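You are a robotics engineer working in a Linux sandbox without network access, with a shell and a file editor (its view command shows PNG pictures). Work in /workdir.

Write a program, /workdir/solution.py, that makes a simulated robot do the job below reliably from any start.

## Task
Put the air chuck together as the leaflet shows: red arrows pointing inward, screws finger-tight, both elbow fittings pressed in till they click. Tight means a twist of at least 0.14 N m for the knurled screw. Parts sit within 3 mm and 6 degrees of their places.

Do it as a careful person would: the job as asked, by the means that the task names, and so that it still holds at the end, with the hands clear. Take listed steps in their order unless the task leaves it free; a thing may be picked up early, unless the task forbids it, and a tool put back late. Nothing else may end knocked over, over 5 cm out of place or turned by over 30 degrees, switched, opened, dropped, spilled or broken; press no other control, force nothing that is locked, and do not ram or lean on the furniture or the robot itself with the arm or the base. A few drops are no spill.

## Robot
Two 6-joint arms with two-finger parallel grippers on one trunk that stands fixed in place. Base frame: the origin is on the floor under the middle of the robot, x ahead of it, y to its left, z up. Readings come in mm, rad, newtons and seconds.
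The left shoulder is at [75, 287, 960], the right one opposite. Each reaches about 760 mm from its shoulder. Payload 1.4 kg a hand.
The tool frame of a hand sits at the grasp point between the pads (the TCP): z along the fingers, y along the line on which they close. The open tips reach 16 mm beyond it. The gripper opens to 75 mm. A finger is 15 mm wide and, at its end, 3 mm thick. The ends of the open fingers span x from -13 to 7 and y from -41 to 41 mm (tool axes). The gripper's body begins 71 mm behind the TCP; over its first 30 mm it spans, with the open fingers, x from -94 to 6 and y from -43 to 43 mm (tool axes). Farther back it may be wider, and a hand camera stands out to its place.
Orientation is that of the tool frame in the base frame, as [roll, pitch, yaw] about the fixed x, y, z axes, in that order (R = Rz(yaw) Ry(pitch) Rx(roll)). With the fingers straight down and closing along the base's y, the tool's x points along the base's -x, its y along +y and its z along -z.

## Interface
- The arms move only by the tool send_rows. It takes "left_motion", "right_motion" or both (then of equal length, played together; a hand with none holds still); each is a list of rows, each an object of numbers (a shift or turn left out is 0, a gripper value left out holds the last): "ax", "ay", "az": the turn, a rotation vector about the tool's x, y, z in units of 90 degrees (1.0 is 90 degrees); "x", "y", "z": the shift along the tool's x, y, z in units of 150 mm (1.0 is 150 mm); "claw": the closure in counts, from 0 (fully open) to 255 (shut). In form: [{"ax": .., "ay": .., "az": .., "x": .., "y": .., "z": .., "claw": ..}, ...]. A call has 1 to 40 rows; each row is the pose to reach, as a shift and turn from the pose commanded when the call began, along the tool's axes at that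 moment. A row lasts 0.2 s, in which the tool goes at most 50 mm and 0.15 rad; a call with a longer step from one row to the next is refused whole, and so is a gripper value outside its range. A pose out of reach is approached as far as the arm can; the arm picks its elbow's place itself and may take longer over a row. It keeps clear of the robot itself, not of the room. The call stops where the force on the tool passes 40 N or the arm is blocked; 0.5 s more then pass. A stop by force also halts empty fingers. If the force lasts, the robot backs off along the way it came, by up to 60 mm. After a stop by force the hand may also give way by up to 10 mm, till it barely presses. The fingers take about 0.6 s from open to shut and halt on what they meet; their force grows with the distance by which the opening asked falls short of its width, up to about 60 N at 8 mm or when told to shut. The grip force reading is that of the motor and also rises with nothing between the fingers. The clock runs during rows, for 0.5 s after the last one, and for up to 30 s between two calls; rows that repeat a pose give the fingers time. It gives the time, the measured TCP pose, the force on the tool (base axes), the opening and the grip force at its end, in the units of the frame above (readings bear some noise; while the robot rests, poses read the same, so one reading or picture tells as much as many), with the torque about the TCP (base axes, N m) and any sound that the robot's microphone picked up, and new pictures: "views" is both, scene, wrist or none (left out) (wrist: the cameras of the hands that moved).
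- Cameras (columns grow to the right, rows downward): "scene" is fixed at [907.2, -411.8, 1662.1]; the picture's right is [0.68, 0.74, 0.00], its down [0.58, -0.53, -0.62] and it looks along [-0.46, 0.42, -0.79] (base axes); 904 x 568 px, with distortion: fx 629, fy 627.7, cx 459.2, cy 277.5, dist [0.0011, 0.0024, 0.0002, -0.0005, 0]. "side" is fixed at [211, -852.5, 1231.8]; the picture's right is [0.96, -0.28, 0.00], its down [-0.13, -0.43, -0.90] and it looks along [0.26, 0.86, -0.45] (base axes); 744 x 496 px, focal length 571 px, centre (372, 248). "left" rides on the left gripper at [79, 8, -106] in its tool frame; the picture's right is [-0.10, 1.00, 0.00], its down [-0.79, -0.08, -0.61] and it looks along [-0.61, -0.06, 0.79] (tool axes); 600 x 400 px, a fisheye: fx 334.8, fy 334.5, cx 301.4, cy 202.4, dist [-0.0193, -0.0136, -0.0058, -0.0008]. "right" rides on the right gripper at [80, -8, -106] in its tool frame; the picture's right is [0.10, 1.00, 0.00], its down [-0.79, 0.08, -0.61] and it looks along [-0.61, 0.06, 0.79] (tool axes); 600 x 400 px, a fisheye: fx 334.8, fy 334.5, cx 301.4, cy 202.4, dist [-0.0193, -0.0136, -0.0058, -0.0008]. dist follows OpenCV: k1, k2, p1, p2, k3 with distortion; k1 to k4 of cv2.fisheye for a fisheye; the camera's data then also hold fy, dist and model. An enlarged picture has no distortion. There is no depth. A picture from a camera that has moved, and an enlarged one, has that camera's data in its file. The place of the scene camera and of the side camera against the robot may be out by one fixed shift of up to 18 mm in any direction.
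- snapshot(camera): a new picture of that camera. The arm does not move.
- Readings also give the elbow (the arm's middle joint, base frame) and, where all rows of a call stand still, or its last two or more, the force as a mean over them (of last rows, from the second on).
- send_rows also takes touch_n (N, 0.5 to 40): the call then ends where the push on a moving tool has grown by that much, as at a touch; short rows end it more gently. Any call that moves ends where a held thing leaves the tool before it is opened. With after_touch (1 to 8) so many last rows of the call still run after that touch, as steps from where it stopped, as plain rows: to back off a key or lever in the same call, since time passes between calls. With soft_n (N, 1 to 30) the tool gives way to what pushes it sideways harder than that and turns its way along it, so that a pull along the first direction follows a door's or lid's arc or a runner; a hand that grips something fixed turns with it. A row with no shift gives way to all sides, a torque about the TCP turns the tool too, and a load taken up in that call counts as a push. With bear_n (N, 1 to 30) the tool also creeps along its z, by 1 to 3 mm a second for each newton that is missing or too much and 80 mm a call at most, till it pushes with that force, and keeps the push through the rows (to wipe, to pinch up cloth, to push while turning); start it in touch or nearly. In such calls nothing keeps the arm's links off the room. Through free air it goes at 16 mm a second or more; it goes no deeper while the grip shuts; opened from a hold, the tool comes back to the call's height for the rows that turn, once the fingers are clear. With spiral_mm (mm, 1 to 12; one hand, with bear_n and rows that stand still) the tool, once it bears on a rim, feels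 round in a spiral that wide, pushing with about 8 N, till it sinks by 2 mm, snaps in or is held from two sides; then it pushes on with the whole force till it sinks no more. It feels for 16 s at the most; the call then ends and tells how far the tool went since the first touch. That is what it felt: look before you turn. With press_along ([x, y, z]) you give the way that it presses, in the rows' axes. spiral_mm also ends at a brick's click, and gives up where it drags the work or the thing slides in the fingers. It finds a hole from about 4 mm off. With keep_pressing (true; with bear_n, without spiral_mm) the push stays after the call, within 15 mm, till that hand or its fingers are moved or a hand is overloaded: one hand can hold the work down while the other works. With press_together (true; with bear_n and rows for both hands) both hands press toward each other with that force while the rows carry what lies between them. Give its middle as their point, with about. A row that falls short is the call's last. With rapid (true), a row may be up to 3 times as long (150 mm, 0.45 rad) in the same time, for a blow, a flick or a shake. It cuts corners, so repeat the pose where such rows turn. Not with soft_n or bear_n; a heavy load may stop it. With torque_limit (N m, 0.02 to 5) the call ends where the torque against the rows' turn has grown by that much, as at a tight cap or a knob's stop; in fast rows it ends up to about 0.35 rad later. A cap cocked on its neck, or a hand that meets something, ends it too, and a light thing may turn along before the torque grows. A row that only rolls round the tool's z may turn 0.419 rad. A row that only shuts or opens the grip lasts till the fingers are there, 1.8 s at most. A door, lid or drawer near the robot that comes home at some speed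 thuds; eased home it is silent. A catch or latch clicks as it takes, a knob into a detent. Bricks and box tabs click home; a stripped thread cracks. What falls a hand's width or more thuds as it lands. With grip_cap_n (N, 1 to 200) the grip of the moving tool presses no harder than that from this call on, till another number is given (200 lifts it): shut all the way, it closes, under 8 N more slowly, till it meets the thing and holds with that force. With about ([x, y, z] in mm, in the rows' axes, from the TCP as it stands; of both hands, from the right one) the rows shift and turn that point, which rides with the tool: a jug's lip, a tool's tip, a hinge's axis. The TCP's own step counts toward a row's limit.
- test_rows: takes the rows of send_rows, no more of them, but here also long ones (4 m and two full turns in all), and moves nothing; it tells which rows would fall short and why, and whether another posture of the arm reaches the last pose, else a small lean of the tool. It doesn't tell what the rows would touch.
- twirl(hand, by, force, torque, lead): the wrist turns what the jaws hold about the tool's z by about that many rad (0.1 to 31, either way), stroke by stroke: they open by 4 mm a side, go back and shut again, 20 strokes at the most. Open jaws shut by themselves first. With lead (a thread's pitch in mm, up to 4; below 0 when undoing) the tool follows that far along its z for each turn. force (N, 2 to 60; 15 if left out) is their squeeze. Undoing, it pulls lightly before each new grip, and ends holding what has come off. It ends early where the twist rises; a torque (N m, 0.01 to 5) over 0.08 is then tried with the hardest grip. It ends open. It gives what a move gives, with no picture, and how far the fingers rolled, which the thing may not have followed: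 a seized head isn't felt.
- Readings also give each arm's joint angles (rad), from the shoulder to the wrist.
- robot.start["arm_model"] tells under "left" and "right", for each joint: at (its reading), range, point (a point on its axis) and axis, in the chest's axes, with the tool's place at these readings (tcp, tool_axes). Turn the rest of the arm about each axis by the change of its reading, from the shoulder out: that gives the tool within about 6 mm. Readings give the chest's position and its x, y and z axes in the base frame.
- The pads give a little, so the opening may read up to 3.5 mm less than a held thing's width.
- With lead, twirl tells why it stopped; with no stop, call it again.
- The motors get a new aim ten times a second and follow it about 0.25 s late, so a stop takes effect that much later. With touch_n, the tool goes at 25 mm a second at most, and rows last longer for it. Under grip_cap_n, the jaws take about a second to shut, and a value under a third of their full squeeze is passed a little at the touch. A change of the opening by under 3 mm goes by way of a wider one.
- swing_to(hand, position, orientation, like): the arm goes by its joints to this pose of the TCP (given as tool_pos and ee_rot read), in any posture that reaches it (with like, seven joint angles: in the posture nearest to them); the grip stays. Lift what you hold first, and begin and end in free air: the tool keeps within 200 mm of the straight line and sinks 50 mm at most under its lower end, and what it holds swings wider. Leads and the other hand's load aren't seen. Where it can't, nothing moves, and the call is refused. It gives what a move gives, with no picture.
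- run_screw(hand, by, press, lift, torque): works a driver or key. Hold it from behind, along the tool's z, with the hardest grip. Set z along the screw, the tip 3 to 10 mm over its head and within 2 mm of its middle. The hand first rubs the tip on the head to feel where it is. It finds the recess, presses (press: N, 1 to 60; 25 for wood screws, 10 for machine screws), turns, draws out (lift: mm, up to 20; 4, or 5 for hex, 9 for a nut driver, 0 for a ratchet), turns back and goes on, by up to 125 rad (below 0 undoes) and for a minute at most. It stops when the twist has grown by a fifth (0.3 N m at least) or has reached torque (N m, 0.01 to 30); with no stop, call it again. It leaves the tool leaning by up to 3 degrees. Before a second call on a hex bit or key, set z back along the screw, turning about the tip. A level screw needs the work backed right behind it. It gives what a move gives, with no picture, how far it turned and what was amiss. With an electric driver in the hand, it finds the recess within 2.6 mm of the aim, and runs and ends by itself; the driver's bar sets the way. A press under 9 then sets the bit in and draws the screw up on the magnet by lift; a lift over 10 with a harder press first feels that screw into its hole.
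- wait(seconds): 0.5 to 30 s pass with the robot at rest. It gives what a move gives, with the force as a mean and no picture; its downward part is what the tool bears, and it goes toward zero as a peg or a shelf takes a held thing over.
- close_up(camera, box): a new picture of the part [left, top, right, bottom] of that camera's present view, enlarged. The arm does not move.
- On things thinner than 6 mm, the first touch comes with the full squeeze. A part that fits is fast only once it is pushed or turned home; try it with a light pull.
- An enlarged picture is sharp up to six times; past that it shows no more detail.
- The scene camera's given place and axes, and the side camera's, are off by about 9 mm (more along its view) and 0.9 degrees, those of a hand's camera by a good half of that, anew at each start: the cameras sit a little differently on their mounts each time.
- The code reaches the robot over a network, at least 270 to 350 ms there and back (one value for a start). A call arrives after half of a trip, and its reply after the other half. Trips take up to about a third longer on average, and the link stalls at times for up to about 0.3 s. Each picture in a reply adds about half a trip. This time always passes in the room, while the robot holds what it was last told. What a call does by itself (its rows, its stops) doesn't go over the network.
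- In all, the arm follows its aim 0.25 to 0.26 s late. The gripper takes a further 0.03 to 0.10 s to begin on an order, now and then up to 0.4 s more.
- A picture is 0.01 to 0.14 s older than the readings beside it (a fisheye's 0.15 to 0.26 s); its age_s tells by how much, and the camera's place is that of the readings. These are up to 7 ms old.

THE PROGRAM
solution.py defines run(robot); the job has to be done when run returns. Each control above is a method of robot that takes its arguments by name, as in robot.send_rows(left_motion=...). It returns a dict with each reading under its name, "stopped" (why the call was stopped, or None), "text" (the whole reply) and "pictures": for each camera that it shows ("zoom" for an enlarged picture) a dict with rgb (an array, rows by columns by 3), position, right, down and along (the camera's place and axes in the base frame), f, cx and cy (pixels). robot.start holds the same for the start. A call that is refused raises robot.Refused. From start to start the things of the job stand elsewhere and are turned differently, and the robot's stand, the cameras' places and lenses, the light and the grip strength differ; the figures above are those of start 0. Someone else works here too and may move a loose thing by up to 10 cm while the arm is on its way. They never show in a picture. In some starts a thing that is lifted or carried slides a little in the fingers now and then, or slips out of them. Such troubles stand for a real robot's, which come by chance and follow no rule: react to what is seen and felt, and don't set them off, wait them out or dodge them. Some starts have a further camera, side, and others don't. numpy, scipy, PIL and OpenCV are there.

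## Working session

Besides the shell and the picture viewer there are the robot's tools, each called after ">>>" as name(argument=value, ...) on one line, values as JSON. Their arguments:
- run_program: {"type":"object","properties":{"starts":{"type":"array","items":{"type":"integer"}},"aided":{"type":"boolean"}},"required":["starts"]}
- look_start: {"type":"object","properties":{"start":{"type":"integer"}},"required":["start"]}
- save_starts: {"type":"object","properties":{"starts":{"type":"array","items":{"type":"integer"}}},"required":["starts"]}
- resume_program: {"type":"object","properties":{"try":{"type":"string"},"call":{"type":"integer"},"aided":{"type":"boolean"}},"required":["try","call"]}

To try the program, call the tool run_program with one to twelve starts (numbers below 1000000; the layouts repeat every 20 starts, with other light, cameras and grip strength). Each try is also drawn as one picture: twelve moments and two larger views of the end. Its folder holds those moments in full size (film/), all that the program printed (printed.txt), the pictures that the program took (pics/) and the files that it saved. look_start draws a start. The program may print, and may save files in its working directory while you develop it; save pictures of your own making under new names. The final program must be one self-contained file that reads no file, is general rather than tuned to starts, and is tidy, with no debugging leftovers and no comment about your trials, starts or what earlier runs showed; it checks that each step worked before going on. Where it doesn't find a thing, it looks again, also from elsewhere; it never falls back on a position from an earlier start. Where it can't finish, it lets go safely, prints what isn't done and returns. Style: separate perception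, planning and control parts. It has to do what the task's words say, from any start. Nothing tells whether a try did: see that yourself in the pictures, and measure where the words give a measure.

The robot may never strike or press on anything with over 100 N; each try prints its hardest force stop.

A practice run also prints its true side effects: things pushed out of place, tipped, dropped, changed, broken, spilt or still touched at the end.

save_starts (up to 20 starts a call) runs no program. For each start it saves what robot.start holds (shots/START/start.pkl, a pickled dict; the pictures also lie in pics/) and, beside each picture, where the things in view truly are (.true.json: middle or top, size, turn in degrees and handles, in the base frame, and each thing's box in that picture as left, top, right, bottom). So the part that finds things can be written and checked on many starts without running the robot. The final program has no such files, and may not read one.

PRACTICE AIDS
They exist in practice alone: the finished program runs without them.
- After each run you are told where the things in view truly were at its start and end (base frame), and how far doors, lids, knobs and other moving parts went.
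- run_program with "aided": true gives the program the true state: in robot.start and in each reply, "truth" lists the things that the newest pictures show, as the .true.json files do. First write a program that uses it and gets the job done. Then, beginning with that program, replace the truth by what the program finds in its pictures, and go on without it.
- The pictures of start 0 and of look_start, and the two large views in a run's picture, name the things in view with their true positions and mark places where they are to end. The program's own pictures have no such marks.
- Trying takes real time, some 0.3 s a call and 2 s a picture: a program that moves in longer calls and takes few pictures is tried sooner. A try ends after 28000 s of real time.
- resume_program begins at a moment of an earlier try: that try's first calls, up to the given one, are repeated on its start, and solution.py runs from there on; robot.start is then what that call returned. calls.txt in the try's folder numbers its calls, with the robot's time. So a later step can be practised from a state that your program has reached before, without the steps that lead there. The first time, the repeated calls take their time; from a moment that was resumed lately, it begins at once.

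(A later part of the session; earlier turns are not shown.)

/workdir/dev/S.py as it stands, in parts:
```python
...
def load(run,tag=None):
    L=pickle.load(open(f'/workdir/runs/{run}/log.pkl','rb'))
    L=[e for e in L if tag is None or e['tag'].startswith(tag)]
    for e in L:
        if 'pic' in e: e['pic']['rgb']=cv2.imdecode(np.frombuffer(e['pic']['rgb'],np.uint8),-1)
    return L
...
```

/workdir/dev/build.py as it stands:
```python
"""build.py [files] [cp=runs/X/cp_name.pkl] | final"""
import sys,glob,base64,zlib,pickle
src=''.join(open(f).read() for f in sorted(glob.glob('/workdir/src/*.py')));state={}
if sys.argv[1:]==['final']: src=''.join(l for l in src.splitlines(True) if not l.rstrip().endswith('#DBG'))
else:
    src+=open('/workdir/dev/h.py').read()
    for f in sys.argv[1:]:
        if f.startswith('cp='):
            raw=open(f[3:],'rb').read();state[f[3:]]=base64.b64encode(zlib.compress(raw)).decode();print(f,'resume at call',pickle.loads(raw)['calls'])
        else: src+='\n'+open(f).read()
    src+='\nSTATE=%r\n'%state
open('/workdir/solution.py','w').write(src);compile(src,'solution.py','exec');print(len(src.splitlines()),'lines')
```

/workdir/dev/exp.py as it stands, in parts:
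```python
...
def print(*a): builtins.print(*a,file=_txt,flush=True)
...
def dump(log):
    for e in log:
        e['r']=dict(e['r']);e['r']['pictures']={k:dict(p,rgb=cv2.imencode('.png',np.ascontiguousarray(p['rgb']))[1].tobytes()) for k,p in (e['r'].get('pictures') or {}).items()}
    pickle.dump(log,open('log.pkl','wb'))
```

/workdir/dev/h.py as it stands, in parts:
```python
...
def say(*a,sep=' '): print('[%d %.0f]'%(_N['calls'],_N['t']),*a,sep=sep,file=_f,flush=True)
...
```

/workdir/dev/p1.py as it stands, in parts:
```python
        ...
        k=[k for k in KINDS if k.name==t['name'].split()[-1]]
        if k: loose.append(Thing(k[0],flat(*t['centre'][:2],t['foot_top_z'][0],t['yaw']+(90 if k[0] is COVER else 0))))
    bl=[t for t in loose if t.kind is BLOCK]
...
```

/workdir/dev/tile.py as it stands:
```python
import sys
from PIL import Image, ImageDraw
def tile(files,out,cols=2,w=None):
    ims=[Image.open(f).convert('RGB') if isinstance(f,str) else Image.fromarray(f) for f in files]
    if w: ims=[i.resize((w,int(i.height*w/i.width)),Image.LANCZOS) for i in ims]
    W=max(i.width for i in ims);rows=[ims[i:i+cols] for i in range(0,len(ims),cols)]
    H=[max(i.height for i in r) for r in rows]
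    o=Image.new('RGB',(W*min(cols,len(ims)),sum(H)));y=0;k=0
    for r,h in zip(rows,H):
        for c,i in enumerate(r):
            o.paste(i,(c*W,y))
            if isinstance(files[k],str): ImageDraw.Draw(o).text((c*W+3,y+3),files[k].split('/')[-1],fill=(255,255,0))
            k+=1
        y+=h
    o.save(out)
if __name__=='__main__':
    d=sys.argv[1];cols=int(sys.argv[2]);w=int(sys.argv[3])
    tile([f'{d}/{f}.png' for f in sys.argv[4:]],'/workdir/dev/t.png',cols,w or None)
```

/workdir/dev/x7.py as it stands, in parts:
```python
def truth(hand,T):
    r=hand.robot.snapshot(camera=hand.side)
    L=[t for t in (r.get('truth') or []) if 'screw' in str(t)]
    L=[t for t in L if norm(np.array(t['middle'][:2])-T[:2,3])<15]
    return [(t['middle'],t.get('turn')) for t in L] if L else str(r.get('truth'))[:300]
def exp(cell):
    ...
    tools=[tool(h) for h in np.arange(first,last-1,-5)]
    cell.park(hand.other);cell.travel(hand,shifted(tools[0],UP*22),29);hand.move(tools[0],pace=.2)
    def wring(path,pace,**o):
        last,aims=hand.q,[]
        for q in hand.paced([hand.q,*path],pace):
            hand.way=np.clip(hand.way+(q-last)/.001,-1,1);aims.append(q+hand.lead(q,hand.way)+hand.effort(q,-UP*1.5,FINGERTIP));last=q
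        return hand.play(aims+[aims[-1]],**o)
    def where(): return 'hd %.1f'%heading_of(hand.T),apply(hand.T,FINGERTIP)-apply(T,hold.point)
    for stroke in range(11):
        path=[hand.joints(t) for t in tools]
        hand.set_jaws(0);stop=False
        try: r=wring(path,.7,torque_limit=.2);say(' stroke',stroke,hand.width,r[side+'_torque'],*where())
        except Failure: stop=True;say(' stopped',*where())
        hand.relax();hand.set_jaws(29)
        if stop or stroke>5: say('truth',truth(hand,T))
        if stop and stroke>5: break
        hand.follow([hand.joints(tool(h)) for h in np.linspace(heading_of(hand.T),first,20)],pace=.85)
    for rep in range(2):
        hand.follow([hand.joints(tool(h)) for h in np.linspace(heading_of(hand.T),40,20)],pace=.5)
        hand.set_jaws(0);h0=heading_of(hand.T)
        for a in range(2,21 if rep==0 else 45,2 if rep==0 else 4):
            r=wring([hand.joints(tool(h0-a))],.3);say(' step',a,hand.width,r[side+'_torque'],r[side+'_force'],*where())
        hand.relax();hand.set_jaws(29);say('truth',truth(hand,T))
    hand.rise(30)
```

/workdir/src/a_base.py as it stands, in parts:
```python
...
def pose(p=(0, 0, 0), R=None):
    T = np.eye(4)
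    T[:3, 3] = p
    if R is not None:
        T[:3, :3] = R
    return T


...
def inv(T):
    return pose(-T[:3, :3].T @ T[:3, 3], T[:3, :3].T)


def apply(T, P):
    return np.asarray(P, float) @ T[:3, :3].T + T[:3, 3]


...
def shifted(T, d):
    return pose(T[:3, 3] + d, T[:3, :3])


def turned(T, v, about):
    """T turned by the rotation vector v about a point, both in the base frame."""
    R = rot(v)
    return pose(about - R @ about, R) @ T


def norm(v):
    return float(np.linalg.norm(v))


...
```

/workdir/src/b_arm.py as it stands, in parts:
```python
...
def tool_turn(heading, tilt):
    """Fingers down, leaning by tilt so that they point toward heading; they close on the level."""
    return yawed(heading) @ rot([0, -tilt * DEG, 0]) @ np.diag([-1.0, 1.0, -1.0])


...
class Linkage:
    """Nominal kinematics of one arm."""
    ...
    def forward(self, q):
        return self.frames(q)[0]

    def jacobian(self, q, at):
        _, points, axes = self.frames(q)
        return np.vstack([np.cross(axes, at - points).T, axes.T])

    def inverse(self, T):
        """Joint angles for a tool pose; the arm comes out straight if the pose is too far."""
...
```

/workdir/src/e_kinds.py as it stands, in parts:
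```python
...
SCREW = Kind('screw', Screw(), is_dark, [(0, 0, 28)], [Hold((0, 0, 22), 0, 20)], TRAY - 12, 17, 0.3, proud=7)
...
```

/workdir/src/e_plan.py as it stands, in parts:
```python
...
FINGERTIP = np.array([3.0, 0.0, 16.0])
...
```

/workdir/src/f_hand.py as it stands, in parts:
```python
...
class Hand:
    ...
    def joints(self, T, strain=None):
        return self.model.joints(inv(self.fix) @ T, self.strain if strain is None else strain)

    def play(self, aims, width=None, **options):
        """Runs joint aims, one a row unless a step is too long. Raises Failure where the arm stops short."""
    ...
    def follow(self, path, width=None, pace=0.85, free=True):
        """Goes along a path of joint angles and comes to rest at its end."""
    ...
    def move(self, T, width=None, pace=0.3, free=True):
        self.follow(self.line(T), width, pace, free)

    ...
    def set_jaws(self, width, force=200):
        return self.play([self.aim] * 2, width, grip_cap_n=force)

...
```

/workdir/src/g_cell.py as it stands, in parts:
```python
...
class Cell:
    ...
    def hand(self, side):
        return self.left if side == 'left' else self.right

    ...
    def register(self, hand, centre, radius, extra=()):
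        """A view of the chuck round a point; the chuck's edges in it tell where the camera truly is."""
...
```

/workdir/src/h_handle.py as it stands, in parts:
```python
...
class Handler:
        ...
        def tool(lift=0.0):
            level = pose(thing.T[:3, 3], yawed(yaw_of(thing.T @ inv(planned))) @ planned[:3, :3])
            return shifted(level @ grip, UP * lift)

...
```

```bash
cd /workdir; cat > dev/fr2.py <<'E'
exec(open('fr.py').read().split('for j in range(6)')[0])
R=[]
for e in D:
    if not e['free']: continue
    L=Linkage(e['side']);d=apply(L.forward(e['q']),FINGERTIP)-apply(L.forward(e['target']),FINGERTIP)
    e['d']=d;e['y']=(e['aim']-e['q']-e['lead'])*1e3;R.append(e)
for pace in (.15,.2,.3,.5,.85):
    E=[e for e in R if e['pace']==pace]
    if E: print(pace,len(E),'rms',np.sqrt(np.mean([e['d']**2 for e in E],0)),'max',np.abs([e['d'] for e in E]).max(0))
for e in [e for e in R if e['f']=='015_start3' and e['side']=='left'][8:62]:
    print('%.2f'%e['pace'],(e['load'] or '-')[:4].ljust(4),'q3 %.2f'%e['q'][2],'run',np.round(e['run'][1:4]*1e3).astype(int),'y',e['y'][1:].round().astype(int),'err',((e['q']-e['target'])[1:]*1e3).round().astype(int),'d',e['d'])
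E
cd dev; python fr2.py
```

```text
322
0.15 3 rms [1.6 1.3 0.4] max [2.6 1.5 0.7]
0.2 51 rms [1.1 1.1 2.3] max [ 3.2  2.7 10.9]
0.3 22 rms [1.1 0.7 1.4] max [2.3 1.3 4.4]
0.5 21 rms [1.4 1.2 3.4] max [3.3 2.3 7.6]
0.85 174 rms [1.4 1.6 2.6] max [ 4.9 13.  14.7]
0.85 -    q3 1.94 run [ 4  5 -2] y [  9  11 -12  -8  -6] err [ 4  0  3 -5 -1] d [-0.9 -0.1 -1.1]
0.85 -    q3 1.97 run [ 395    0 -425] y [ 8  8 -9 -2 -4] err [ 5  3  0 -4 -2] d [-1.8 -0.3 -2. ]
0.30 -    q3 2.01 run [  59   42 -108] y [11  6 -9  8  3] err [-1  4  0  2  3] d [-1.6 -0.4 -0.7]
0.20 -    q3 2.04 run [ 60  27 -90] y [12  5 -6 -7 -4] err [-1  4 -3 -1 -1] d [-0.5 -0.6 -0.2]
0.50 spri q3 1.48 run [398  29 -84] y [17  4 -7  7  5] err [-5  2  0  2  2] d [ 0.2 -0.5  1.6]
0.15 spri q3 1.49 run [ 31  11 -36] y [ 15   8 -10   7  -3] err [ 0 -3  3  0  1] d [1.  0.7 0.7]
0.85 -    q3 1.94 run [-811  486  270] y [-12   8  12  -9  -4] err [-3 -1 -4 -3 -1] d [ 1.3 -0.2  1. ]
0.85 -    q3 1.93 run [ 333    7 -822] y [15 -5 -6 10  4] err [ 1 12 -2 -3  1] d [-2.8  2.2 -4.6]
0.85 -    q3 1.93 run [-330   25  826] y [-8  4 14 -7 -3] err [-5 -4 -3 -4 -1] d [ 2.  -0.4  2.2]
0.85 -    q3 2.16 run [ 320  232 -573] y [ 13   7 -11 -10 -11] err [ 3 -5  5  1  8] d [-0.2 -0.3 -0.1]
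0.30 -    q3 2.20 run [  78   46 -125] y [  9  11 -17 -10  -7] err [ 5 -6  8  0 -1] d [-0.  -0.8 -0.5]
0.20 -    q3 2.23 run [  68   32 -107] y [ 10   9 -14  -6  -1] err [ 1  0  1 -3 -2] d [ 0.1 -0.6 -0. ]
0.50 spri q3 0.93 run [801  41 -59] y [22  1 -4 10 10] err [-12   8 -10  -2  -3] d [ 1.6 -0.7  5.2]
0.20 spri q3 0.99 run [  87   68 -142] y [19  5 -6  6  1] err [-1  0 -2  3  3] d [ 0.3 -1.   0.9]
0.85 -    q3 0.69 run [ -18 -171  526] y [-15   1   2   7   7] err [  5 -13  10   2   1] d [0.3 0.3 0.9]
0.85 -    q3 2.23 run [-824 1537 -780] y [-18   8  -8 -11  -7] err [ 6  1 -3  2 -1] d [-0.4 -0.6 -2. ]
0.30 -    q3 2.27 run [  81   42 -124] y [ 13   5  -8 -10  -6] err [ 2  3  0  0 -2] d [-1.  -1.3 -1.3]
0.20 -    q3 2.29 run [  76   22 -103] y [13  6 -8 -6  0] err [ 1  0  0 -4  7] d [ 0.1 -0.8  0.1]
0.50 spri q3 0.62 run [-19 106 -87] y [ 15 -29  10   2   4] err [-32  35 -19   6   3] d [0.7 0.2 7.6]
0.20 spri q3 0.75 run [  59  134 -193] y [17 -1 -2 -8  3] err [ 0  0  2 -2  3] d [ 0.1  1.1 -0. ]
0.85 -    q3 0.92 run [-283  391  -92] y [-13 -10   3   6   7] err [ 4  9 -5 -1 -1] d [-2.2 -0.1 -4.6]
0.85 -    q3 0.91 run [ 137    6 -489] y [ 16   2 -14   3   5] err [ 0 -9 15  2  1] d [-1.   0.4  1.4]
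0.30 -    q3 0.87 run [ 82   9 -45] y [21  3 -6 -8 -5] err [-5 -4 -1  0  0] d [ 2.3 -0.6  4.4]
0.20 -    q3 0.88 run [ 49  17 -57] y [17  5 -7 -3 -4] err [ 2 -4  0 -5 -3] d [ 0.8 -0.3  0.3]
0.50 pist q3 1.14 run [  17  456 -191] y [ 17  -2 -15   9  10] err [ 0  6  8 -5 -5] d [-3.3  1.7 -3.3]
0.20 pist q3 1.13 run [ 30   3 -13] y [ 24 -12  -8   1   8] err [-6 12 -3 -9 -2] d [-2.2 -0.  -0.5]
0.85 -    q3 0.55 run [  91 -515  788] y [ 10 -44  26  -9  -7] err [ 12  35 -21  -1   0] d [ -2.7   1.  -14.7]
0.85 -    q3 1.64 run [-492 1097 -423] y [-14   2  -5   9   7] err [ 1 -6 -3 -2  0] d [ 2.8 -0.2  0.5]
0.30 -    q3 1.67 run [ 63  34 -87] y [15  6 -8  9  8] err [-2 -6  2  0 -1] d [ 2.2 -0.3  1.7]
0.20 -    q3 1.70 run [ 51  34 -79] y [ 13  11 -11  10   6] err [ 2 -7  3 -2  1] d [1.8 0.4 0.6]
0.50 slid q3 1.36 run [ 243 -297   60] y [ 16 -12  10  11  11] err [-2  1  2 -2 -4] d [0.2 1.1 0.9]
0.15 slid q3 1.38 run [ 28  11 -37] y [ 17   2 -16   6   4] err [-2  5  6  3  5] d [-2.6  1.5  0.1]
0.85 -    q3 1.93 run [-901  604  158] y [-11   9  13  -9  -7] err [-2 -5 -3 -2  0] d [ 2.2 -0.9  1.5]
0.85 -    q3 0.92 run [  806 -1000   113] y [ 8  4 -1 -8 -4] err [  9 -16  12  -1  -3] d [-0.1 -0.7 -0.1]
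0.85 -    q3 1.58 run [-133  646 -176] y [-15   4 -10  13   9] err [ 1  7 -7 -4 -4] d [-0.8  0.7 -1.9]
0.30 -    q3 1.60 run [ 62  24 -85] y [ 13   6 -10  10   4] err [-2  0 -2  2  4] d [ 0.7 -0.8  0.5]
0.20 -    q3 1.63 run [ 51  26 -73] y [ 16   5 -11  -6  -6] err [-4  2 -1 -2  1] d [ 0.  -0.2  0.9]
0.50 slid q3 1.45 run [151  33 -86] y [ 13   8 -11  -4  -3] err [ 2 -2  0 -6 -2] d [-0.1 -0.8 -0.5]
0.15 slid q3 1.46 run [ 25  13 -36] y [ 13   5 -13   8   2] err [0 2 2 0 2] d [-0.4  1.5 -0.3]
0.85 -    q3 1.94 run [-854  505  150] y [-9  1  9  4 10] err [-5  5 -3  4 -5] d [-0.4  1.3 -0.1]
0.85 -    q3 1.67 run [ 527 -273 -739] y [ 12  -6 -18   9   9] err [ 3 -2  6 -3 -1] d [-0.2  1.4 -1.4]
```

```bash
cd /workdir; python - <<'E'
s=open('dev/x7.py').read()
s=s.replace("t['middle'][:2]","t['centre'][:2]").replace("(t['middle'],t.get('turn'))","(t['centre'],t.get('yaw'))")
s=s.replace("""        path=[hand.joints(t) for t in tools]
        hand.set_jaws(0);stop=False""","""        if stroke%3==0: cell.register(hand,apply(T,(0,0,15)),50,[(SCREW.shape,T)])
        poise(tools[0])
        path=[hand.joints(t) for t in tools]
        hand.set_jaws(0);stop=False""")
s=s.replace("    for stroke in range(11):","""    def poise(tool):
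        for _ in range(4):
            say('  poise',*where())
            if norm(apply(hand.T,FINGERTIP)-apply(tool,FINGERTIP))<1.5: return
            hand.move(tool,pace=.2)
    for stroke in range(12):""")
s=s.replace("        hand.set_jaws(0);h0=","        poise(tool(40));hand.set_jaws(0);h0=")
open('dev/x7.py','w').write(s)
E
python dev/build.py dev/x7.py cp=runs/015_start4/cp_done11.pkl
```

```text
cp=runs/015_start4/cp_done11.pkl resume at call 184
2121 lines
```

>>> resume_program(try="015_start4", call=184, aided=true)

```text
start 4: the program ran to its end; ended at 893 s after 113 calls; force stops 0; side effects: none; picture: runs/020_start4/film.png
truly, at the start (base frame, mm): green spring middle [421.0, 395.0, 768.0], turned -97.0 degrees; green spring middle [414.0, 340.0, 768.0], turned -97.0 degrees; green spring middle [407.0, 285.0, 768.0], turned -97.0 degrees; bronze piston middle [613.0, 404.0, 748.0], turned -81.0 degrees; wedge slide middle [424.0, 223.0, 764.0], turned -3.0 degrees; wedge slide middle [417.0, 171.0, 764.0], turned -11.0 degrees; red seal ring middle [612.0, 224.0, 757.0], turned -97.0 degrees; chuck cover middle [615.0, -223.0, 759.0], turned -84.0 degrees; locating block middle [429.0, -195.0, 769.0], turned 3.0 degrees; locating block middle [429.0, -239.0, 769.0], turned -3.0 degrees; locating block middle [429.0, -283.0, 769.0], turned 3.0 degrees; locating block middle [429.0, -327.0, 770.0], turned -3.0 degrees; knurled screw middle [485.0, -210.0, 761.0], turned -90.0 degrees; knurled screw middle [485.0, -280.0, 761.0], turned -90.0 degrees; knurled screw middle [485.0, -350.0, 761.0], turned -90.0 degrees; knurled screw middle [485.0, -420.0, 761.0], turned -90.0 degrees
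truly, at the end (base frame, mm): green spring middle [421.0, 395.0, 768.0], turned -97.0 degrees; green spring middle [414.0, 340.0, 768.0], turned -97.0 degrees; green spring middle [407.0, 285.0, 768.0], turned -97.0 degrees; bronze piston middle [613.0, 404.0, 748.0], turned -81.0 degrees; wedge slide middle [424.0, 223.0, 764.0], turned -3.0 degrees; wedge slide middle [417.0, 171.0, 764.0], turned -11.0 degrees; red seal ring middle [565.0, 0.0, 799.0], turned -127.0 degrees; chuck cover middle [565.0, 0.0, 807.0], turned -90.0 degrees; locating block middle [429.0, -195.0, 769.0], turned 3.0 degrees; locating block middle [429.0, -239.0, 769.0], turned -3.0 degrees; locating block middle [429.0, -283.0, 769.0], turned 3.0 degrees; locating block middle [429.0, -327.0, 770.0], turned -3.0 degrees; knurled screw middle [607.0, 42.0, 815.0], turned 80.0 degrees; knurled screw middle [523.0, -43.0, 810.0], turned -113.0 degrees; knurled screw middle [485.0, -350.0, 761.0], turned -90.0 degrees; knurled screw middle [485.0, -420.0, 761.0], turned -90.0 degrees
```

```bash
cd /workdir; W=200 dev/L 020_start4 "poise" "register|^left|^right|^chest|STOP|taken" | head -90
```

```text
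188 poise hd 104.9 [-0.74 -1. 0.08]
190 stroke 0 18.6 [0.05, 0.08, 0.06] hd -49.4 [0.24 0.37 1.01]
193 poise hd 105.2 [1.26 2.3 5.81]
194 poise hd 105.0 [1.15 0.28 0.65]
196 stroke 1 18.8 [0.14, 0.0, 0.03] hd -49.9 [1.11 -1.3 0.05]
199 poise hd 105.1 [1.29 2.56 5.41]
200 poise hd 105.4 [0.69 1.43 1.27]
201 poise hd 105.1 [-1.63 1.06 -3.16]
202 poise hd 105.0 [-0.89 1.32 3.45]
205 stroke 2 18.7 [0.0, 0.07, 0.12] hd -50.0 [0.93 -1.2 -0.2 ]
209 poise hd 105.3 [-1.27 2.78 -2.56]
210 poise hd 105.1 [-3.17 -0.03 -1.51]
211 poise hd 105.2 [-0.53 -0.78 1. ]
213 stroke 3 18.4 [-0.06, 0.16, 0.08] hd -49.5 [-1.14 1. 1.43]
216 poise hd 105.2 [-0.98 0.86 1.98]
217 poise hd 105.1 [-0.24 -0.71 -3.41]
218 poise hd 104.9 [-2.89 -1.01 -2.61]
219 poise hd 105.0 [-0.87 -0.03 1.49]
222 stroke 4 18.3 [0.28, -0.1, 0.1] hd -49.7 [-1.35 1.86 -2.64]
225 poise hd 105.2 [-0.86 1.53 1.16]
226 poise hd 105.0 [-0.56 0.52 2.01]
227 poise hd 105.3 [0.11 0.05 2.38]
228 poise hd 104.9 [-1.72 -0.21 -3.82]
231 stroke 5 18.4 [0.15, -0.05, 0.07] hd -49.5 [-1.19 2.32 6.01]
235 poise hd 105.2 [-0.24 0.47 -2.76]
236 poise hd 105.0 [-0.2 -0.39 -2.83]
237 poise hd 104.9 [-0.94 -0.85 -2.46]
238 poise hd 105.0 [-0.73 -0.32 2.29]
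241 stroke 6 18.2 [-0.01, 0.2, 0.1] hd -49.2 [-1.02 2.23 2.22]
244 truth [([523.0, -43.0, 811.0], 113.0)]
245 poise hd 105.4 [-0.79 2.17 2.29]
246 poise hd 105.0 [-0.18 -1.75 -2.52]
247 poise hd 105.0 [-0.12 -1.39 -3.18]
248 poise hd 105.1 [0.87 -0.06 2.63]
251 stroke 7 18.5 [0.11, 0.07, 0.09] hd -49.5 [-0.86 1.73 -2.42]
254 truth [([523.0, -43.0, 810.0], -43.0)]
255 poise hd 105.1 [-0.79 1.03 1.3 ]
256 poise hd 105.1 [-0.73 -0.05 -1.95]
257 poise hd 105.0 [0.56 0.49 -0.51]
259 TEXT ['stopped in row 14 (right hand): the torque grew by the amount asked; the commanded pose is now the measured one'] ['stopped in row 14 (right hand)', 'truth'] stopped in row 14 (right hand):
259 stopped hd 47.7 [-1.43 0.72 -2.04]
262 truth [([523.0, -43.0, 810.0], -101.0)]
263 poise hd 40.4 [0.14 -0.17 -2.97]
264 poise hd 40.3 [-1.59 0.51 -1. ]
265 poise hd 40.4 [-1.24 2.1 -0.82]
266 poise hd 40.0 [-0.08 -0.09 -0.81]
268 step 2 18.3 [-0.12, 0.03, 0.24] [5.0, 1.7, 0.2] hd 39.4 [-0.22 0.18 -0.43]
269 step 4 18.3 [-0.12, 0.03, 0.27] [4.8, 1.9, 1.1] hd 37.8 [-0.27 0.06 -0.48]
270 step 6 18.3 [-0.07, 0.06, 0.3] [5.8, 2.0, -0.7] hd 36.0 [-0.43 0.3 -0.48]
271 step 8 18.4 [0.12, 0.16, 0.56] [1.5, -0.7, 1.1] hd 34.1 [-0.41 0.49 -0.68]
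272 step 10 18.3 [-0.08, -0.06, 0.37] [3.7, 1.3, 0.3] hd 32.4 [-0.27 0.44 -0.58]
273 step 12 18.4 [0.06, -0.13, 0.36] [1.2, -0.6, -0.6] hd 30.2 [-0.59 0.2 -0.53]
274 step 14 18.4 [-0.04, -0.08, 0.41] [0.7, -0.8, 0.0] hd 28.5 [-0.7 0.03 -0.67]
275 step 16 18.4 [-0.05, -0.04, 0.43] [-2.8, -2.4, 0.3] hd 26.7 [-0.87 0.09 -0.73]
276 step 18 18.4 [-0.05, 0.0, 0.45] [-2.5, -3.1, 3.1] hd 24.7 [-0.47 0.5 -0.65]
277 step 20 18.4 [-0.07, -0.03, 0.47] [-1.9, -2.3, 2.4] hd 23.1 [-0.47 0.06 -0.83]
280 truth [([523.0, -43.0, 810.0], -109.0)]
281 poise hd 40.3 [-0.8 0.35 -0.73]
283 step 2 18.3 [-0.06, 0.07, 0.31] [0.7, 1.5, 0.4] hd 39.8 [-0.16 -0.19 -0.71]
284 step 6 18.3 [0.07, -0.05, 0.49] [5.0, 1.9, 0.0] hd 37.1 [-0.65 0.5 -0.61]
285 step 10 18.3 [-0.06, -0.01, 0.44] [4.3, 1.3, 0.9] hd 32.9 [-0.93 -0.21 -0.81]
286 step 14 18.4 [-0.03, 0.14, 0.37] [5.7, 1.9, -0.3] hd 28.2 [-1.41 -0.61 -0.68]
287 step 18 18.4 [0.08, -0.03, 0.38] [-3.9, -4.6, 1.6] hd 24.6 [-1.57 -0.47 -1.1 ]
288 step 22 18.4 [-0.02, -0.05, 0.42] [-3.3, -3.4, 1.4] hd 21.1 [-1.82 -0.54 -1.45]
289 step 26 18.4 [-0.02, -0.08, 0.49] [-3.3, -4.2, 2.0] hd 17.4 [-1.77 -0.45 -1.18]
290 step 30 18.3 [0.04, -0.04, 0.49] [-4.9, -4.4, 1.7] hd 13.2 [-2.45 -0.2 -1.15]
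291 step 34 18.3 [-0.01, -0.05, 0.45] [-3.1, -3.0, 2.0] hd 9.2 [-2.72 -0.58 -1.06]
292 step 38 18.3 [0.12, -0.01, 0.44] [-3.5, -3.1, 3.6] hd 4.5 [-3.03 -0.27 -0.9 ]
293 step 42 18.4 [0.18, 0.1, 0.49] [-4.6, -5.2, 4.5] hd 0.4 [-3.96 0.71 -1.38]
296 truth [([523.0, -43.0, 810.0], -113.0)]
```

```bash
cd /workdir
cat > dev/fr3.py <<'E'
from S import *
np.set_printoptions(precision=1,suppress=True,linewidth=200)
for e in pickle.load(open('/workdir/runs/020_start4/trace.pkl','rb'))[1:48]:
    L=Linkage(e['side']);d=apply(L.forward(e['q']),FINGERTIP)-apply(L.forward(e['target']),FINGERTIP)
    I=lambda v:' '.join('%4d'%round(x*1e3) for x in v)
    print('%.2f'%e['pace'],'q3 %.2f'%e['q'][2],'run',I(e['run'][:5]),'|lead',I((e['aim']-e['target'])[:5]),'|y',I((e['aim']-e['q'])[:5]),'|err',I((e['q']-e['target'])[:5]),d)
E
cd dev; python fr3.py
```

```text
0.85 q3 0.63 run  -91  110   11   -4 -424 |lead   -6   13   -6    1  -10 |y   -5    5   -4    1   -8 |err   -1    8   -2    1   -2 [-0.4 -0.7 -3.3]
0.20 q3 0.72 run    1    1   95  -91    2 |lead    1   -7   -5    1    6 |y   -2   -8   -6   -1    3 |err    3    1    1    2    2 [-1.1  0.6 -0.7]
0.85 q3 0.70 run -215  382 -750  848 -1111 |lead   -5    8  -12    5   -9 |y   -5   18  -10    8   -9 |err    0  -10   -2   -2    0 [2.3 0.7 5.5]
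0.20 q3 0.71 run    0   12    7   -7    0 |lead   -5   14   -5    0   -9 |y   -4   19  -13   10   -8 |err   -1   -5    8  -10   -1 [1.2 0.3 0.7]
0.85 q3 0.68 run -215  382 -750  848 -1113 |lead   -5   17  -14   11   -9 |y   -5   15    9   -3  -11 |err    0    2  -23   14    2 [2.  0.8 5.2]
0.20 q3 0.69 run    0    0   23  -14    0 |lead   -5   -8   -2    0  -10 |y   -8   -9    7   -5  -12 |err    3    1  -10    5    2 [0.7 1.4 1.8]
0.20 q3 0.71 run   -3   -3   10   -5   -2 |lead   -5  -14    3   -3  -10 |y   -8  -15   -7    5  -11 |err    3    0   10   -8    1 [-1.5  1.1 -2.9]
0.20 q3 0.69 run   -3    0  -11    8   -1 |lead   -5  -14   -9    6  -10 |y   -7  -13    1   -5   -7 |err    2   -1  -10   12   -3 [-1.  1.  3.]
0.20 q3 0.70 run    0    1   10  -12    3 |lead   -5   -1    2   -4   10 |y   -5    0   -2    3   10 |err    0   -2    4   -7    1 [ 1.3  0.5 -0. ]
0.85 q3 0.70 run -215  382 -750  848 -1111 |lead   -5   16   -6    4  -10 |y   -5   14   -7   11  -10 |err    0    2    1   -7    0 [ 1.   0.4 -1. ]
0.20 q3 0.72 run   -6   -4   -3    6   -1 |lead   -5  -15   -7    8  -10 |y   -7   -6  -29   15  -10 |err    2   -9   22   -7    0 [-3.1 -0.1 -1.5]
0.20 q3 0.70 run   -2    9  -22    7    0 |lead   -6   15   -7   12  -10 |y   -5   17   -8    7   -9 |err   -1   -2    1    5   -1 [-0.5 -0.8  1. ]
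0.85 q3 0.70 run -216  381 -749  847 -1111 |lead   -6   16   -7    9  -10 |y   -7   19   -4    4  -12 |err    0   -3   -3    6    2 [-0.1 -0.3  2. ]
0.20 q3 0.71 run    0    4    2   -5    0 |lead   -7   18    0    0  -11 |y   -6   17  -12   10  -11 |err   -1    1   11   -9    0 [-0.2 -0.7 -3.4]
0.20 q3 0.71 run    0   -1  -11    9    0 |lead   -2    3   -6   10  -11 |y   -1    2  -15    7   -8 |err   -1    1    9    2   -3 [-2.9 -1.1 -2.7]
0.20 q3 0.69 run    1   -1   -9    3    6 |lead    3   -9  -11    9   11 |y    0   -9   -3   -2   10 |err    3   -1   -8   11    1 [-1.2  0.9  2.2]
0.20 q3 0.72 run    1    0    8  -11    0 |lead    4  -13    0    4   -4 |y    5   -8  -23   11   -3 |err    0   -5   24   -7    0 [-3.3 -1.5 -3.5]
0.85 q3 0.70 run -215  381 -749  847 -1112 |lead   -7   18  -12   12  -11 |y   -5   19   -9    9   -9 |err   -1   -1   -3    3   -2 [ 0.2 -0.2  1.3]
0.20 q3 0.69 run    0    1    3   -3    0 |lead   -6   19   -5    6   -9 |y   -7   18    3   -4  -10 |err    1    1   -8    9    0 [-0.8  0.4  1.7]
0.20 q3 0.69 run   -1   -1    8   -9    0 |lead   -6    9   -5    6   -9 |y   -6    7    7   -7   -9 |err    0    2  -12   13    0 [-0.2 -0.1  2. ]
0.20 q3 0.72 run    0    0   12  -13    0 |lead   -6  -12    2   -2   -9 |y   -6  -10  -13    8   -8 |err    0   -2   16  -10   -1 [-1.4 -0.1 -3. ]
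0.20 q3 0.69 run    0    0  -16   10    1 |lead   -6  -11  -11   10    2 |y   -4   -7    4   -5    3 |err   -2   -3  -15   14   -1 [ 1.5 -0.6  5.6]
0.85 q3 0.71 run -217  381 -749  847 -1112 |lead   -6   19   -5    3   -9 |y   -4   15  -11    9   -9 |err   -2    3    6   -6    0 [ 0.2 -1.1 -3.1]
0.20 q3 0.71 run   -3   -3   -5    7   -4 |lead   -5  -14   -9    7   -9 |y   -5  -15  -13   11  -11 |err    0    1    4   -5    2 [ 0.  -0.3 -1.9]
0.20 q3 0.71 run    0   -3   -4    5   -2 |lead   -5  -14  -12   10   -9 |y   -3  -17  -16   11   -6 |err   -2    3    4   -1   -3 [-1.  -0.7 -2.5]
0.20 q3 0.69 run    0   -3   -4    3    0 |lead    1  -14  -14   10    9 |y   -1  -14   -5   -2    7 |err    2    0  -10   13    2 [-1.1  0.3  2.1]
0.20 q3 0.70 run    2    0   10  -13    0 |lead    3  -13   -1    2    9 |y    3  -12    6   -7   10 |err    1   -1   -7    9   -1 [-0.6  0.2  2.3]
0.85 q3 0.70 run -216  381 -748  846 -1111 |lead   -5   17   -6    7   -9 |y   -5   18    0    1   -9 |err    1   -1   -6    6   -1 [0.2 0.5 2.4]
0.20 q3 0.71 run    0    2    6   -6    0 |lead   -5   18    5   -5   -9 |y   -3   16   -1   -2   -8 |err   -2    1    6   -3   -1 [-0.2 -1.2 -2.2]
0.20 q3 0.71 run    0   -1   -7    3    0 |lead    4   -5   -4    5   -2 |y    3   -6  -10    9    0 |err    1    1    6   -4   -1 [-0.8  0.3 -2.2]
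0.20 q3 0.69 run    0   -3   -6    5    0 |lead    4  -13   -8    5    9 |y    4  -16    5   -6    8 |err   -1    2  -13   11    1 [ 0.7 -0.4  2.1]
0.20 q3 0.72 run    1    0   15  -11    1 |lead    4  -13    5   -7    9 |y    4  -10  -14    9   11 |err    0   -3   19  -15   -2 [-0.7  0.1 -3.2]
0.85 q3 0.70 run -215  381 -748  846 -1112 |lead   -5   18   -7    4   -9 |y   -4   18   -1   -2   -9 |err   -1    0   -6    6    0 [ 0.2 -0.4  1.5]
0.20 q3 0.71 run   -3    0    5   -6   -2 |lead   -5   18    1   -3   -9 |y   -6   17   -3    0  -11 |err    1    1    5   -3    2 [-0.6 -0.1 -1.8]
0.20 q3 0.70 run   -1   -1   -5    3   -2 |lead   -5    4   -7    3   -9 |y   -6    3   -6    6  -11 |err    1    1   -1   -3    2 [ 0.5  0.4 -0.5]
0.50 q3 1.43 run   18  -14   22  -32   84 |lead    3  -13    0   -2    9 |y    3  -23   10  -11    7 |err    1   10  -10    9    2 [ 0.2 -0.4 -2.5]
0.20 q3 1.44 run   -1  -12    0    2   -2 |lead   -1  -19    4    0   -8 |y   -2  -20    4   -4   -6 |err    1    1    0    4   -2 [-1.4  0.3 -1. ]
0.20 q3 1.44 run   -1   -1    0    1   -1 |lead   -4  -20    4   -5   -8 |y   -4  -22    5   -5   -6 |err    0    2   -1    0   -3 [-0.2  0.2 -0.8]
0.20 q3 1.44 run   -4   -2   -1    1    0 |lead   -4  -20    3   -3    8 |y   -4  -22    3   -3    8 |err   -1    2    0   -1    0 [ 0.1 -0.4 -0.8]
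0.50 q3 1.44 run  -43    6  -13   17 -190 |lead   -4   14   -3    0   -8 |y   -5   15   -7    3  -13 |err    1   -1    3   -3    5 [ 0.1 -0.7 -0.5]
0.30 q3 1.31 run   -1  -39  -60   97    0 |lead    0  -20   -5    2    8 |y    0  -21  -12    9    5 |err    0    1    7   -7    3 [-0.  -0.4 -2. ]
```

```bash
cd /workdir; cat > dev/x8.py <<'E'
def exp(cell):
    h=cell.right;L=h.linkage
    T=pose((530,-120,900),tool_turn(30,5));q0=L.inverse(T);say(q0)
    q0[3]+=q0[2]-.7;q0[2]=.7;q0[1]=1.0;q0[3]=1.1
    h.follow([q0]);say(h.T[:3,3])
    I=lambda v:' '.join('%4d'%round(x*1e3) for x in v[1:4])
    h.play([q0]*2)
    for name,d in (('j3',[0,0,1,0,0,0]),('j2',[0,1,0,0,0,0]),('null',[0,-.5,1,-.5,0,0])):
        say(name)
        for a in [*range(0,40,6),*range(36,-40,-6),*range(-36,1,6)]:
            h.play([q0+np.array(d)*a*1e-3]);say('aim',I(h.aim-q0),' q',I(h.q-q0),' y',I(h.aim-h.q))
    say('hold')
    for k in range(4): h.play([q0]*3);say('aim',I(h.aim-q0),' q',I(h.q-q0))
E
python dev/build.py dev/x8.py
```

```text
2092 lines
```

>>> run_program(starts=[4])

```text
start 4: the program ran to its end; ended at 100 s after 87 calls; force stops 0; side effects: none; picture: runs/021_start4/film.png
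truly, at the start (base frame, mm): green spring middle [421.0, 395.0, 768.0], turned -97.0 degrees; green spring middle [414.0, 340.0, 768.0], turned -97.0 degrees; green spring middle [407.0, 285.0, 768.0], turned -97.0 degrees; bronze piston middle [613.0, 404.0, 748.0], turned -81.0 degrees; wedge slide middle [424.0, 223.0, 764.0], turned -3.0 degrees; wedge slide middle [417.0, 171.0, 764.0], turned -11.0 degrees; red seal ring middle [612.0, 224.0, 757.0], turned -97.0 degrees; chuck cover middle [615.0, -223.0, 759.0], turned -84.0 degrees; locating block middle [429.0, -195.0, 769.0], turned 3.0 degrees; locating block middle [429.0, -239.0, 769.0], turned -3.0 degrees; locating block middle [429.0, -283.0, 769.0], turned 3.0 degrees; locating block middle [429.0, -327.0, 770.0], turned -3.0 degrees; knurled screw middle [485.0, -210.0, 761.0], turned -90.0 degrees; knurled screw middle [485.0, -280.0, 761.0], turned -90.0 degrees; knurled screw middle [485.0, -350.0, 761.0], turned -90.0 degrees; knurled screw middle [485.0, -420.0, 761.0], turned -90.0 degrees
truly, at the end (base frame, mm): green spring middle [421.0, 395.0, 768.0], turned -97.0 degrees; green spring middle [414.0, 340.0, 768.0], turned -97.0 degrees; green spring middle [407.0, 285.0, 768.0], turned -97.0 degrees; bronze piston middle [613.0, 404.0, 748.0], turned -81.0 degrees; wedge slide middle [424.0, 223.0, 764.0], turned -3.0 degrees; wedge slide middle [417.0, 171.0, 764.0], turned -11.0 degrees; red seal ring middle [612.0, 224.0, 757.0], turned -97.0 degrees; chuck cover middle [615.0, -223.0, 759.0], turned -84.0 degrees; locating block middle [429.0, -195.0, 769.0], turned 3.0 degrees; locating block middle [429.0, -239.0, 769.0], turned -3.0 degrees; locating block middle [429.0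, -283.0, 769.0], turned 3.0 degrees; locating block middle [429.0, -327.0, 770.0], turned -3.0 degrees; knurled screw middle [485.0, -210.0, 761.0], turned -90.0 degrees; knurled screw middle [485.0, -280.0, 761.0], turned -90.0 degrees; knurled screw middle [485.0, -350.0, 761.0], turned -90.0 degrees; knurled screw middle [485.0, -420.0, 761.0], turned -90.0 degrees
```

```bash
cd /workdir; cut -d' ' -f3- runs/021_start4/log.txt | grep -v follow | sed 's/aim//' | awk 'NR<=2{print;next}{a[n++]=$0}END{for(i=0;i<29;i++)printf "%-52s|%-52s|%s\n",a[i],a[i+28],a[i+56];for(i=85;i<n;i++)print a[i]}'
```

```text
[ 0.37  1.22  0.24  1.59  1.56 -0.15]
[ 556.21 -108.91  886.41]
j3                                                  |j2                                                  |null
    0    0    0  q    0    4   -8  y    0   -4    8 |    0    0    0  q    4    7   -2  y   -4   -7    2 |    0    0    0  q   -9   -2    1  y    9    2   -1
    0    6    0  q    1    5   -6  y   -1    1    6 |    6    0    0  q    4    7    0  y    2   -7    0 |   -3    6   -3  q   -8   -3    1  y    5    9   -4
    0   12    0  q    2    2    9  y   -2   10   -9 |   12    0    0  q    5    7    0  y    7   -7    0 |   -6   12   -6  q   -8   -3    2  y    2   15   -8
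    0   18    0  q    2   17    1  y   -2    1   -1 |   18    0    0  q    5    7    0  y   13   -7    0 |   -9   18   -9  q   -9   16   -5  y    0    2   -4
    0   24    0  q    2   23    0  y   -2    1    0 |   24    0    0  q    6    8   -6  y   18   -8    6 |  -12   24  -12  q   -8   20   -6  y   -4    4   -6
    0   30    0  q    3   26    5  y   -3    4   -5 |   30    0    0  q    8    9   -6  y   22   -9    6 |  -15   30  -15  q   -8   20   -6  y   -7   10   -9
    0   36    0  q    3   35    1  y   -3    1   -1 |   36    0    0  q   30  -13    6  y    6   13   -6 |  -18   36  -18  q   -8   38  -15  y  -10   -2   -3
    0   36    0  q    3   35    1  y   -3    1   -1 |   36    0    0  q   30  -12    7  y    6   12   -7 |  -18   36  -18  q   -8   38  -14  y  -10   -2   -4
    0   30    0  q    3   30    5  y   -3    0   -5 |   30    0    0  q   31   -9    3  y   -1    9   -3 |  -15   30  -15  q   -8   38  -14  y   -7   -8   -1
    0   24    0  q    3   18    6  y   -3    6   -6 |   24    0    0  q   30   -9    3  y   -6    9   -3 |  -12   24  -12  q   -8   38  -14  y   -4  -14    2
    0   18    0  q    3   24   -2  y   -3   -6    2 |   18    0    0  q   30  -14   10  y  -12   14  -10 |   -9   18   -9  q   -8   38  -14  y   -1  -20    5
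    0   12    0  q    2    4    4  y   -2    8   -4 |   12    0    0  q   29   -8    4  y  -17    8   -4 |   -6   12   -6  q   -9   38  -14  y    3  -26    8
    0    6    0  q    2   -5    5  y   -2   11   -5 |    6    0    0  q   24    3    1  y  -18   -3   -1 |   -3    6   -3  q   -9   19  -11  y    6  -13    8
    0    0    0  q    3   -4    6  y   -3    4   -6 |    0    0    0  q   19    1    2  y  -19   -1   -2 |    0    0    0  q   -9   19  -11  y    9  -19   11
    0   -6    0  q    2   -9    3  y   -2    3   -3 |   -6    0    0  q   19    1    2  y  -25   -1   -2 |    3   -6    3  q   -9    3   -4  y   12   -9    7
    0  -12    0  q    3  -12    3  y   -3    0   -3 |  -12    0    0  q   18  -21   12  y  -30   21  -12 |    6  -12    6  q   -9    3   -4  y   15  -15   10
    0  -18    0  q    3  -12   -1  y   -3   -6    1 |  -18    0    0  q   -1    7   -1  y  -17   -7    1 |    9  -18    9  q   -9    3   -4  y   18  -21   13
    0  -24    0  q    2  -29    4  y   -2    5   -4 |  -24    0    0  q   -2   -9    7  y  -22    9   -7 |   12  -24   12  q   -7   -3   -3  y   19  -21   15
    0  -30    0  q    2  -30   -2  y   -2    0    2 |  -30    0    0  q  -10   -5    2  y  -20    5   -2 |   15  -30   15  q   -5  -11    1  y   20  -19   14
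    0  -36    0  q    2  -38    2  y   -2    2   -2 |  -36    0    0  q  -13   -5    4  y  -23    5   -4 |   18  -36   18  q   -3  -14    1  y   21  -22   17
    0  -36    0  q    2  -39    3  y   -2    3   -3 |  -36    0    0  q  -18    2    2  y  -18   -2   -2 |   18  -36   18  q   -3  -14    1  y   21  -22   17
    0  -30    0  q    2  -31   -1  y   -2    1    1 |  -30    0    0  q  -21   12   -4  y   -9  -12    4 |   15  -30   15  q    0  -18    1  y   15  -12   14
    0  -24    0  q    3  -37   10  y   -3   13  -10 |  -24    0    0  q  -22   10   -1  y   -2  -10    1 |   12  -24   12  q   -1  -18    1  y   13   -6   11
    0  -18    0  q    3   -7   -2  y   -3  -11    2 |  -18    0    0  q  -21   10   -1  y    3  -10    1 |    9  -18    9  q    0  -19    2  y    9    1    7
    0  -12    0  q    4   -5   -2  y   -4   -7    2 |  -12    0    0  q  -20    3    3  y    8   -3   -3 |    6  -12    6  q    0  -19    1  y    6    7    5
    0   -6    0  q    4   -9    7  y   -4    3   -7 |   -6    0    0  q  -16   -2    3  y   10    2   -3 |    3   -6    3  q    0  -15    2  y    3    9    1
    0    0    0  q    4    7   -2  y   -4   -7    2 |    0    0    0  q   -9   -2    1  y    9    2   -1 |    0    0    0  q    0  -15    2  y    0   15   -2
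j2                                                  |null                                                |hold
    0    0    0  q    0  -14    1
    0    0    0  q    0  -14    1
    0    0    0  q    0  -14    1
    0    0    0  q    0  -14    1
```

```bash
cd /workdir; cat > dev/qz.py <<'E'
from S import *
import re,itertools
L=Linkage('right');q0=L.inverse(pose((530,-120,900),tool_turn(30,5)));q0[2]=.7;q0[1]=1.0;q0[3]=1.1
R=[[int(x) for x in re.findall(r'-?\d+',l.split('aim')[1])][:6] for l in open('/workdir/runs/021_start4/log.txt') if '] aim' in l]
R=np.array(R,float)*1e-3
A=[q0+np.r_[0,r[:3],0,0] for r in R];Q=q0[1:4]+R[:,3:]
TT=[L.forward(a) for a in A];print(TT[0][:3,3])
J=np.linalg.inv(L.jacobian(q0,TT[0][:3,3]))[:,:3];print(J*1e3)
P=np.array([T[:3,3] for T in TT]);y=R[:,5-1]-R[:,1]
res=[]
for step in (.5,.75,1,1.25,1.5,2):
  for o in itertools.product(np.arange(0,1,.1),repeat=3):
    o=np.array(o)*step;e=(np.round((P+o)/step)*step-o-P)@J.T
    res.append((np.std((y-e[:,2])[:54]),step,o))
res.sort(key=lambda r:r[0]);print('raw',y[:54].std()*1e3)
for r in res[:8]: print('%.2f'%(r[0]*1e3),r[1],r[2])
E
cd dev; python qz.py
```

```text
[ 557.07 -109.36  889.51]
[[ -0.71   1.8    0.  ]
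 [  7.9    3.09   0.95]
 [-14.9   -5.82  -5.77]
 [  7.01   2.71   4.83]
 [ -0.24   0.6    0.  ]
 [ -0.67   1.69   0.  ]]
raw 7.345855377071515
6.83 0.5 [0.05 0.1  0.3 ]
6.85 0.5 [0.05 0.4  0.3 ]
6.88 0.5 [0.05 0.35 0.3 ]
6.89 0.5 [0.05 0.4  0.25]
6.89 0.5 [0.05 0.1  0.25]
6.89 0.5 [0.  0.1 0.3]
6.92 0.5 [0.05 0.35 0.25]
6.92 0.5 [0.05 0.15 0.3 ]
```

```bash
cd /workdir; cat > dev/x8.py <<'E'
def exp(cell):
    h=cell.right;L=h.linkage
    T=pose((530,-120,900),tool_turn(30,5));q0=L.inverse(T)
    q0[2]=.7;q0[1]=1.0;q0[3]=1.1
    h.follow([q0]);h.play([q0]*2);T0=L.forward(q0);R=[]
    def go(name,a,q):
        r=h.play([q]*4);R.append(dict(name=name,a=a,aim=h.aim,q=h.q,raw=r['right_joint angles'],pos=r['right_tool_pos'],rot=r['right_ee_rot'],F=r['right_force'],M=r['right_torque']))
    for a in np.arange(0,-6,-.15): go('x',a,L.inverse(shifted(T0,[a,0,0])))
    for a in np.arange(0,12,.4): go('pitch',a,L.inverse(turned(shifted(T0,[-6,0,0]),np.array([0,a*1e-3,0]),T0[:3,3]-[6,0,0])))
    for a in np.arange(0,80,2): go('j3',a,q0+np.eye(6)[2]*a*1e-3)
    pickle.dump(R,open('id.pkl','wb'))
E
python dev/build.py dev/x8.py
```

```text
2090 lines
```

>>> run_program(starts=[4])

```text
start 4: the program ran to its end; ended at 193 s after 112 calls; force stops 0; side effects: none; picture: runs/022_start4/film.png
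truly, at the start (base frame, mm): green spring middle [421.0, 395.0, 768.0], turned -97.0 degrees; green spring middle [414.0, 340.0, 768.0], turned -97.0 degrees; green spring middle [407.0, 285.0, 768.0], turned -97.0 degrees; bronze piston middle [613.0, 404.0, 748.0], turned -81.0 degrees; wedge slide middle [424.0, 223.0, 764.0], turned -3.0 degrees; wedge slide middle [417.0, 171.0, 764.0], turned -11.0 degrees; red seal ring middle [612.0, 224.0, 757.0], turned -97.0 degrees; chuck cover middle [615.0, -223.0, 759.0], turned -84.0 degrees; locating block middle [429.0, -195.0, 769.0], turned 3.0 degrees; locating block middle [429.0, -239.0, 769.0], turned -3.0 degrees; locating block middle [429.0, -283.0, 769.0], turned 3.0 degrees; locating block middle [429.0, -327.0, 770.0], turned -3.0 degrees; knurled screw middle [485.0, -210.0, 761.0], turned -90.0 degrees; knurled screw middle [485.0, -280.0, 761.0], turned -90.0 degrees; knurled screw middle [485.0, -350.0, 761.0], turned -90.0 degrees; knurled screw middle [485.0, -420.0, 761.0], turned -90.0 degrees
truly, at the end (base frame, mm): green spring middle [421.0, 395.0, 768.0], turned -97.0 degrees; green spring middle [414.0, 340.0, 768.0], turned -97.0 degrees; green spring middle [407.0, 285.0, 768.0], turned -97.0 degrees; bronze piston middle [613.0, 404.0, 748.0], turned -81.0 degrees; wedge slide middle [424.0, 223.0, 764.0], turned -3.0 degrees; wedge slide middle [417.0, 171.0, 764.0], turned -11.0 degrees; red seal ring middle [612.0, 224.0, 757.0], turned -97.0 degrees; chuck cover middle [615.0, -223.0, 759.0], turned -84.0 degrees; locating block middle [429.0, -195.0, 769.0], turned 3.0 degrees; locating block middle [429.0, -239.0, 769.0], turned -3.0 degrees; locating block middle [429.0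, -283.0, 769.0], turned 3.0 degrees; locating block middle [429.0, -327.0, 770.0], turned -3.0 degrees; knurled screw middle [485.0, -210.0, 761.0], turned -90.0 degrees; knurled screw middle [485.0, -280.0, 761.0], turned -90.0 degrees; knurled screw middle [485.0, -350.0, 761.0], turned -90.0 degrees; knurled screw middle [485.0, -420.0, 761.0], turned -90.0 degrees
```

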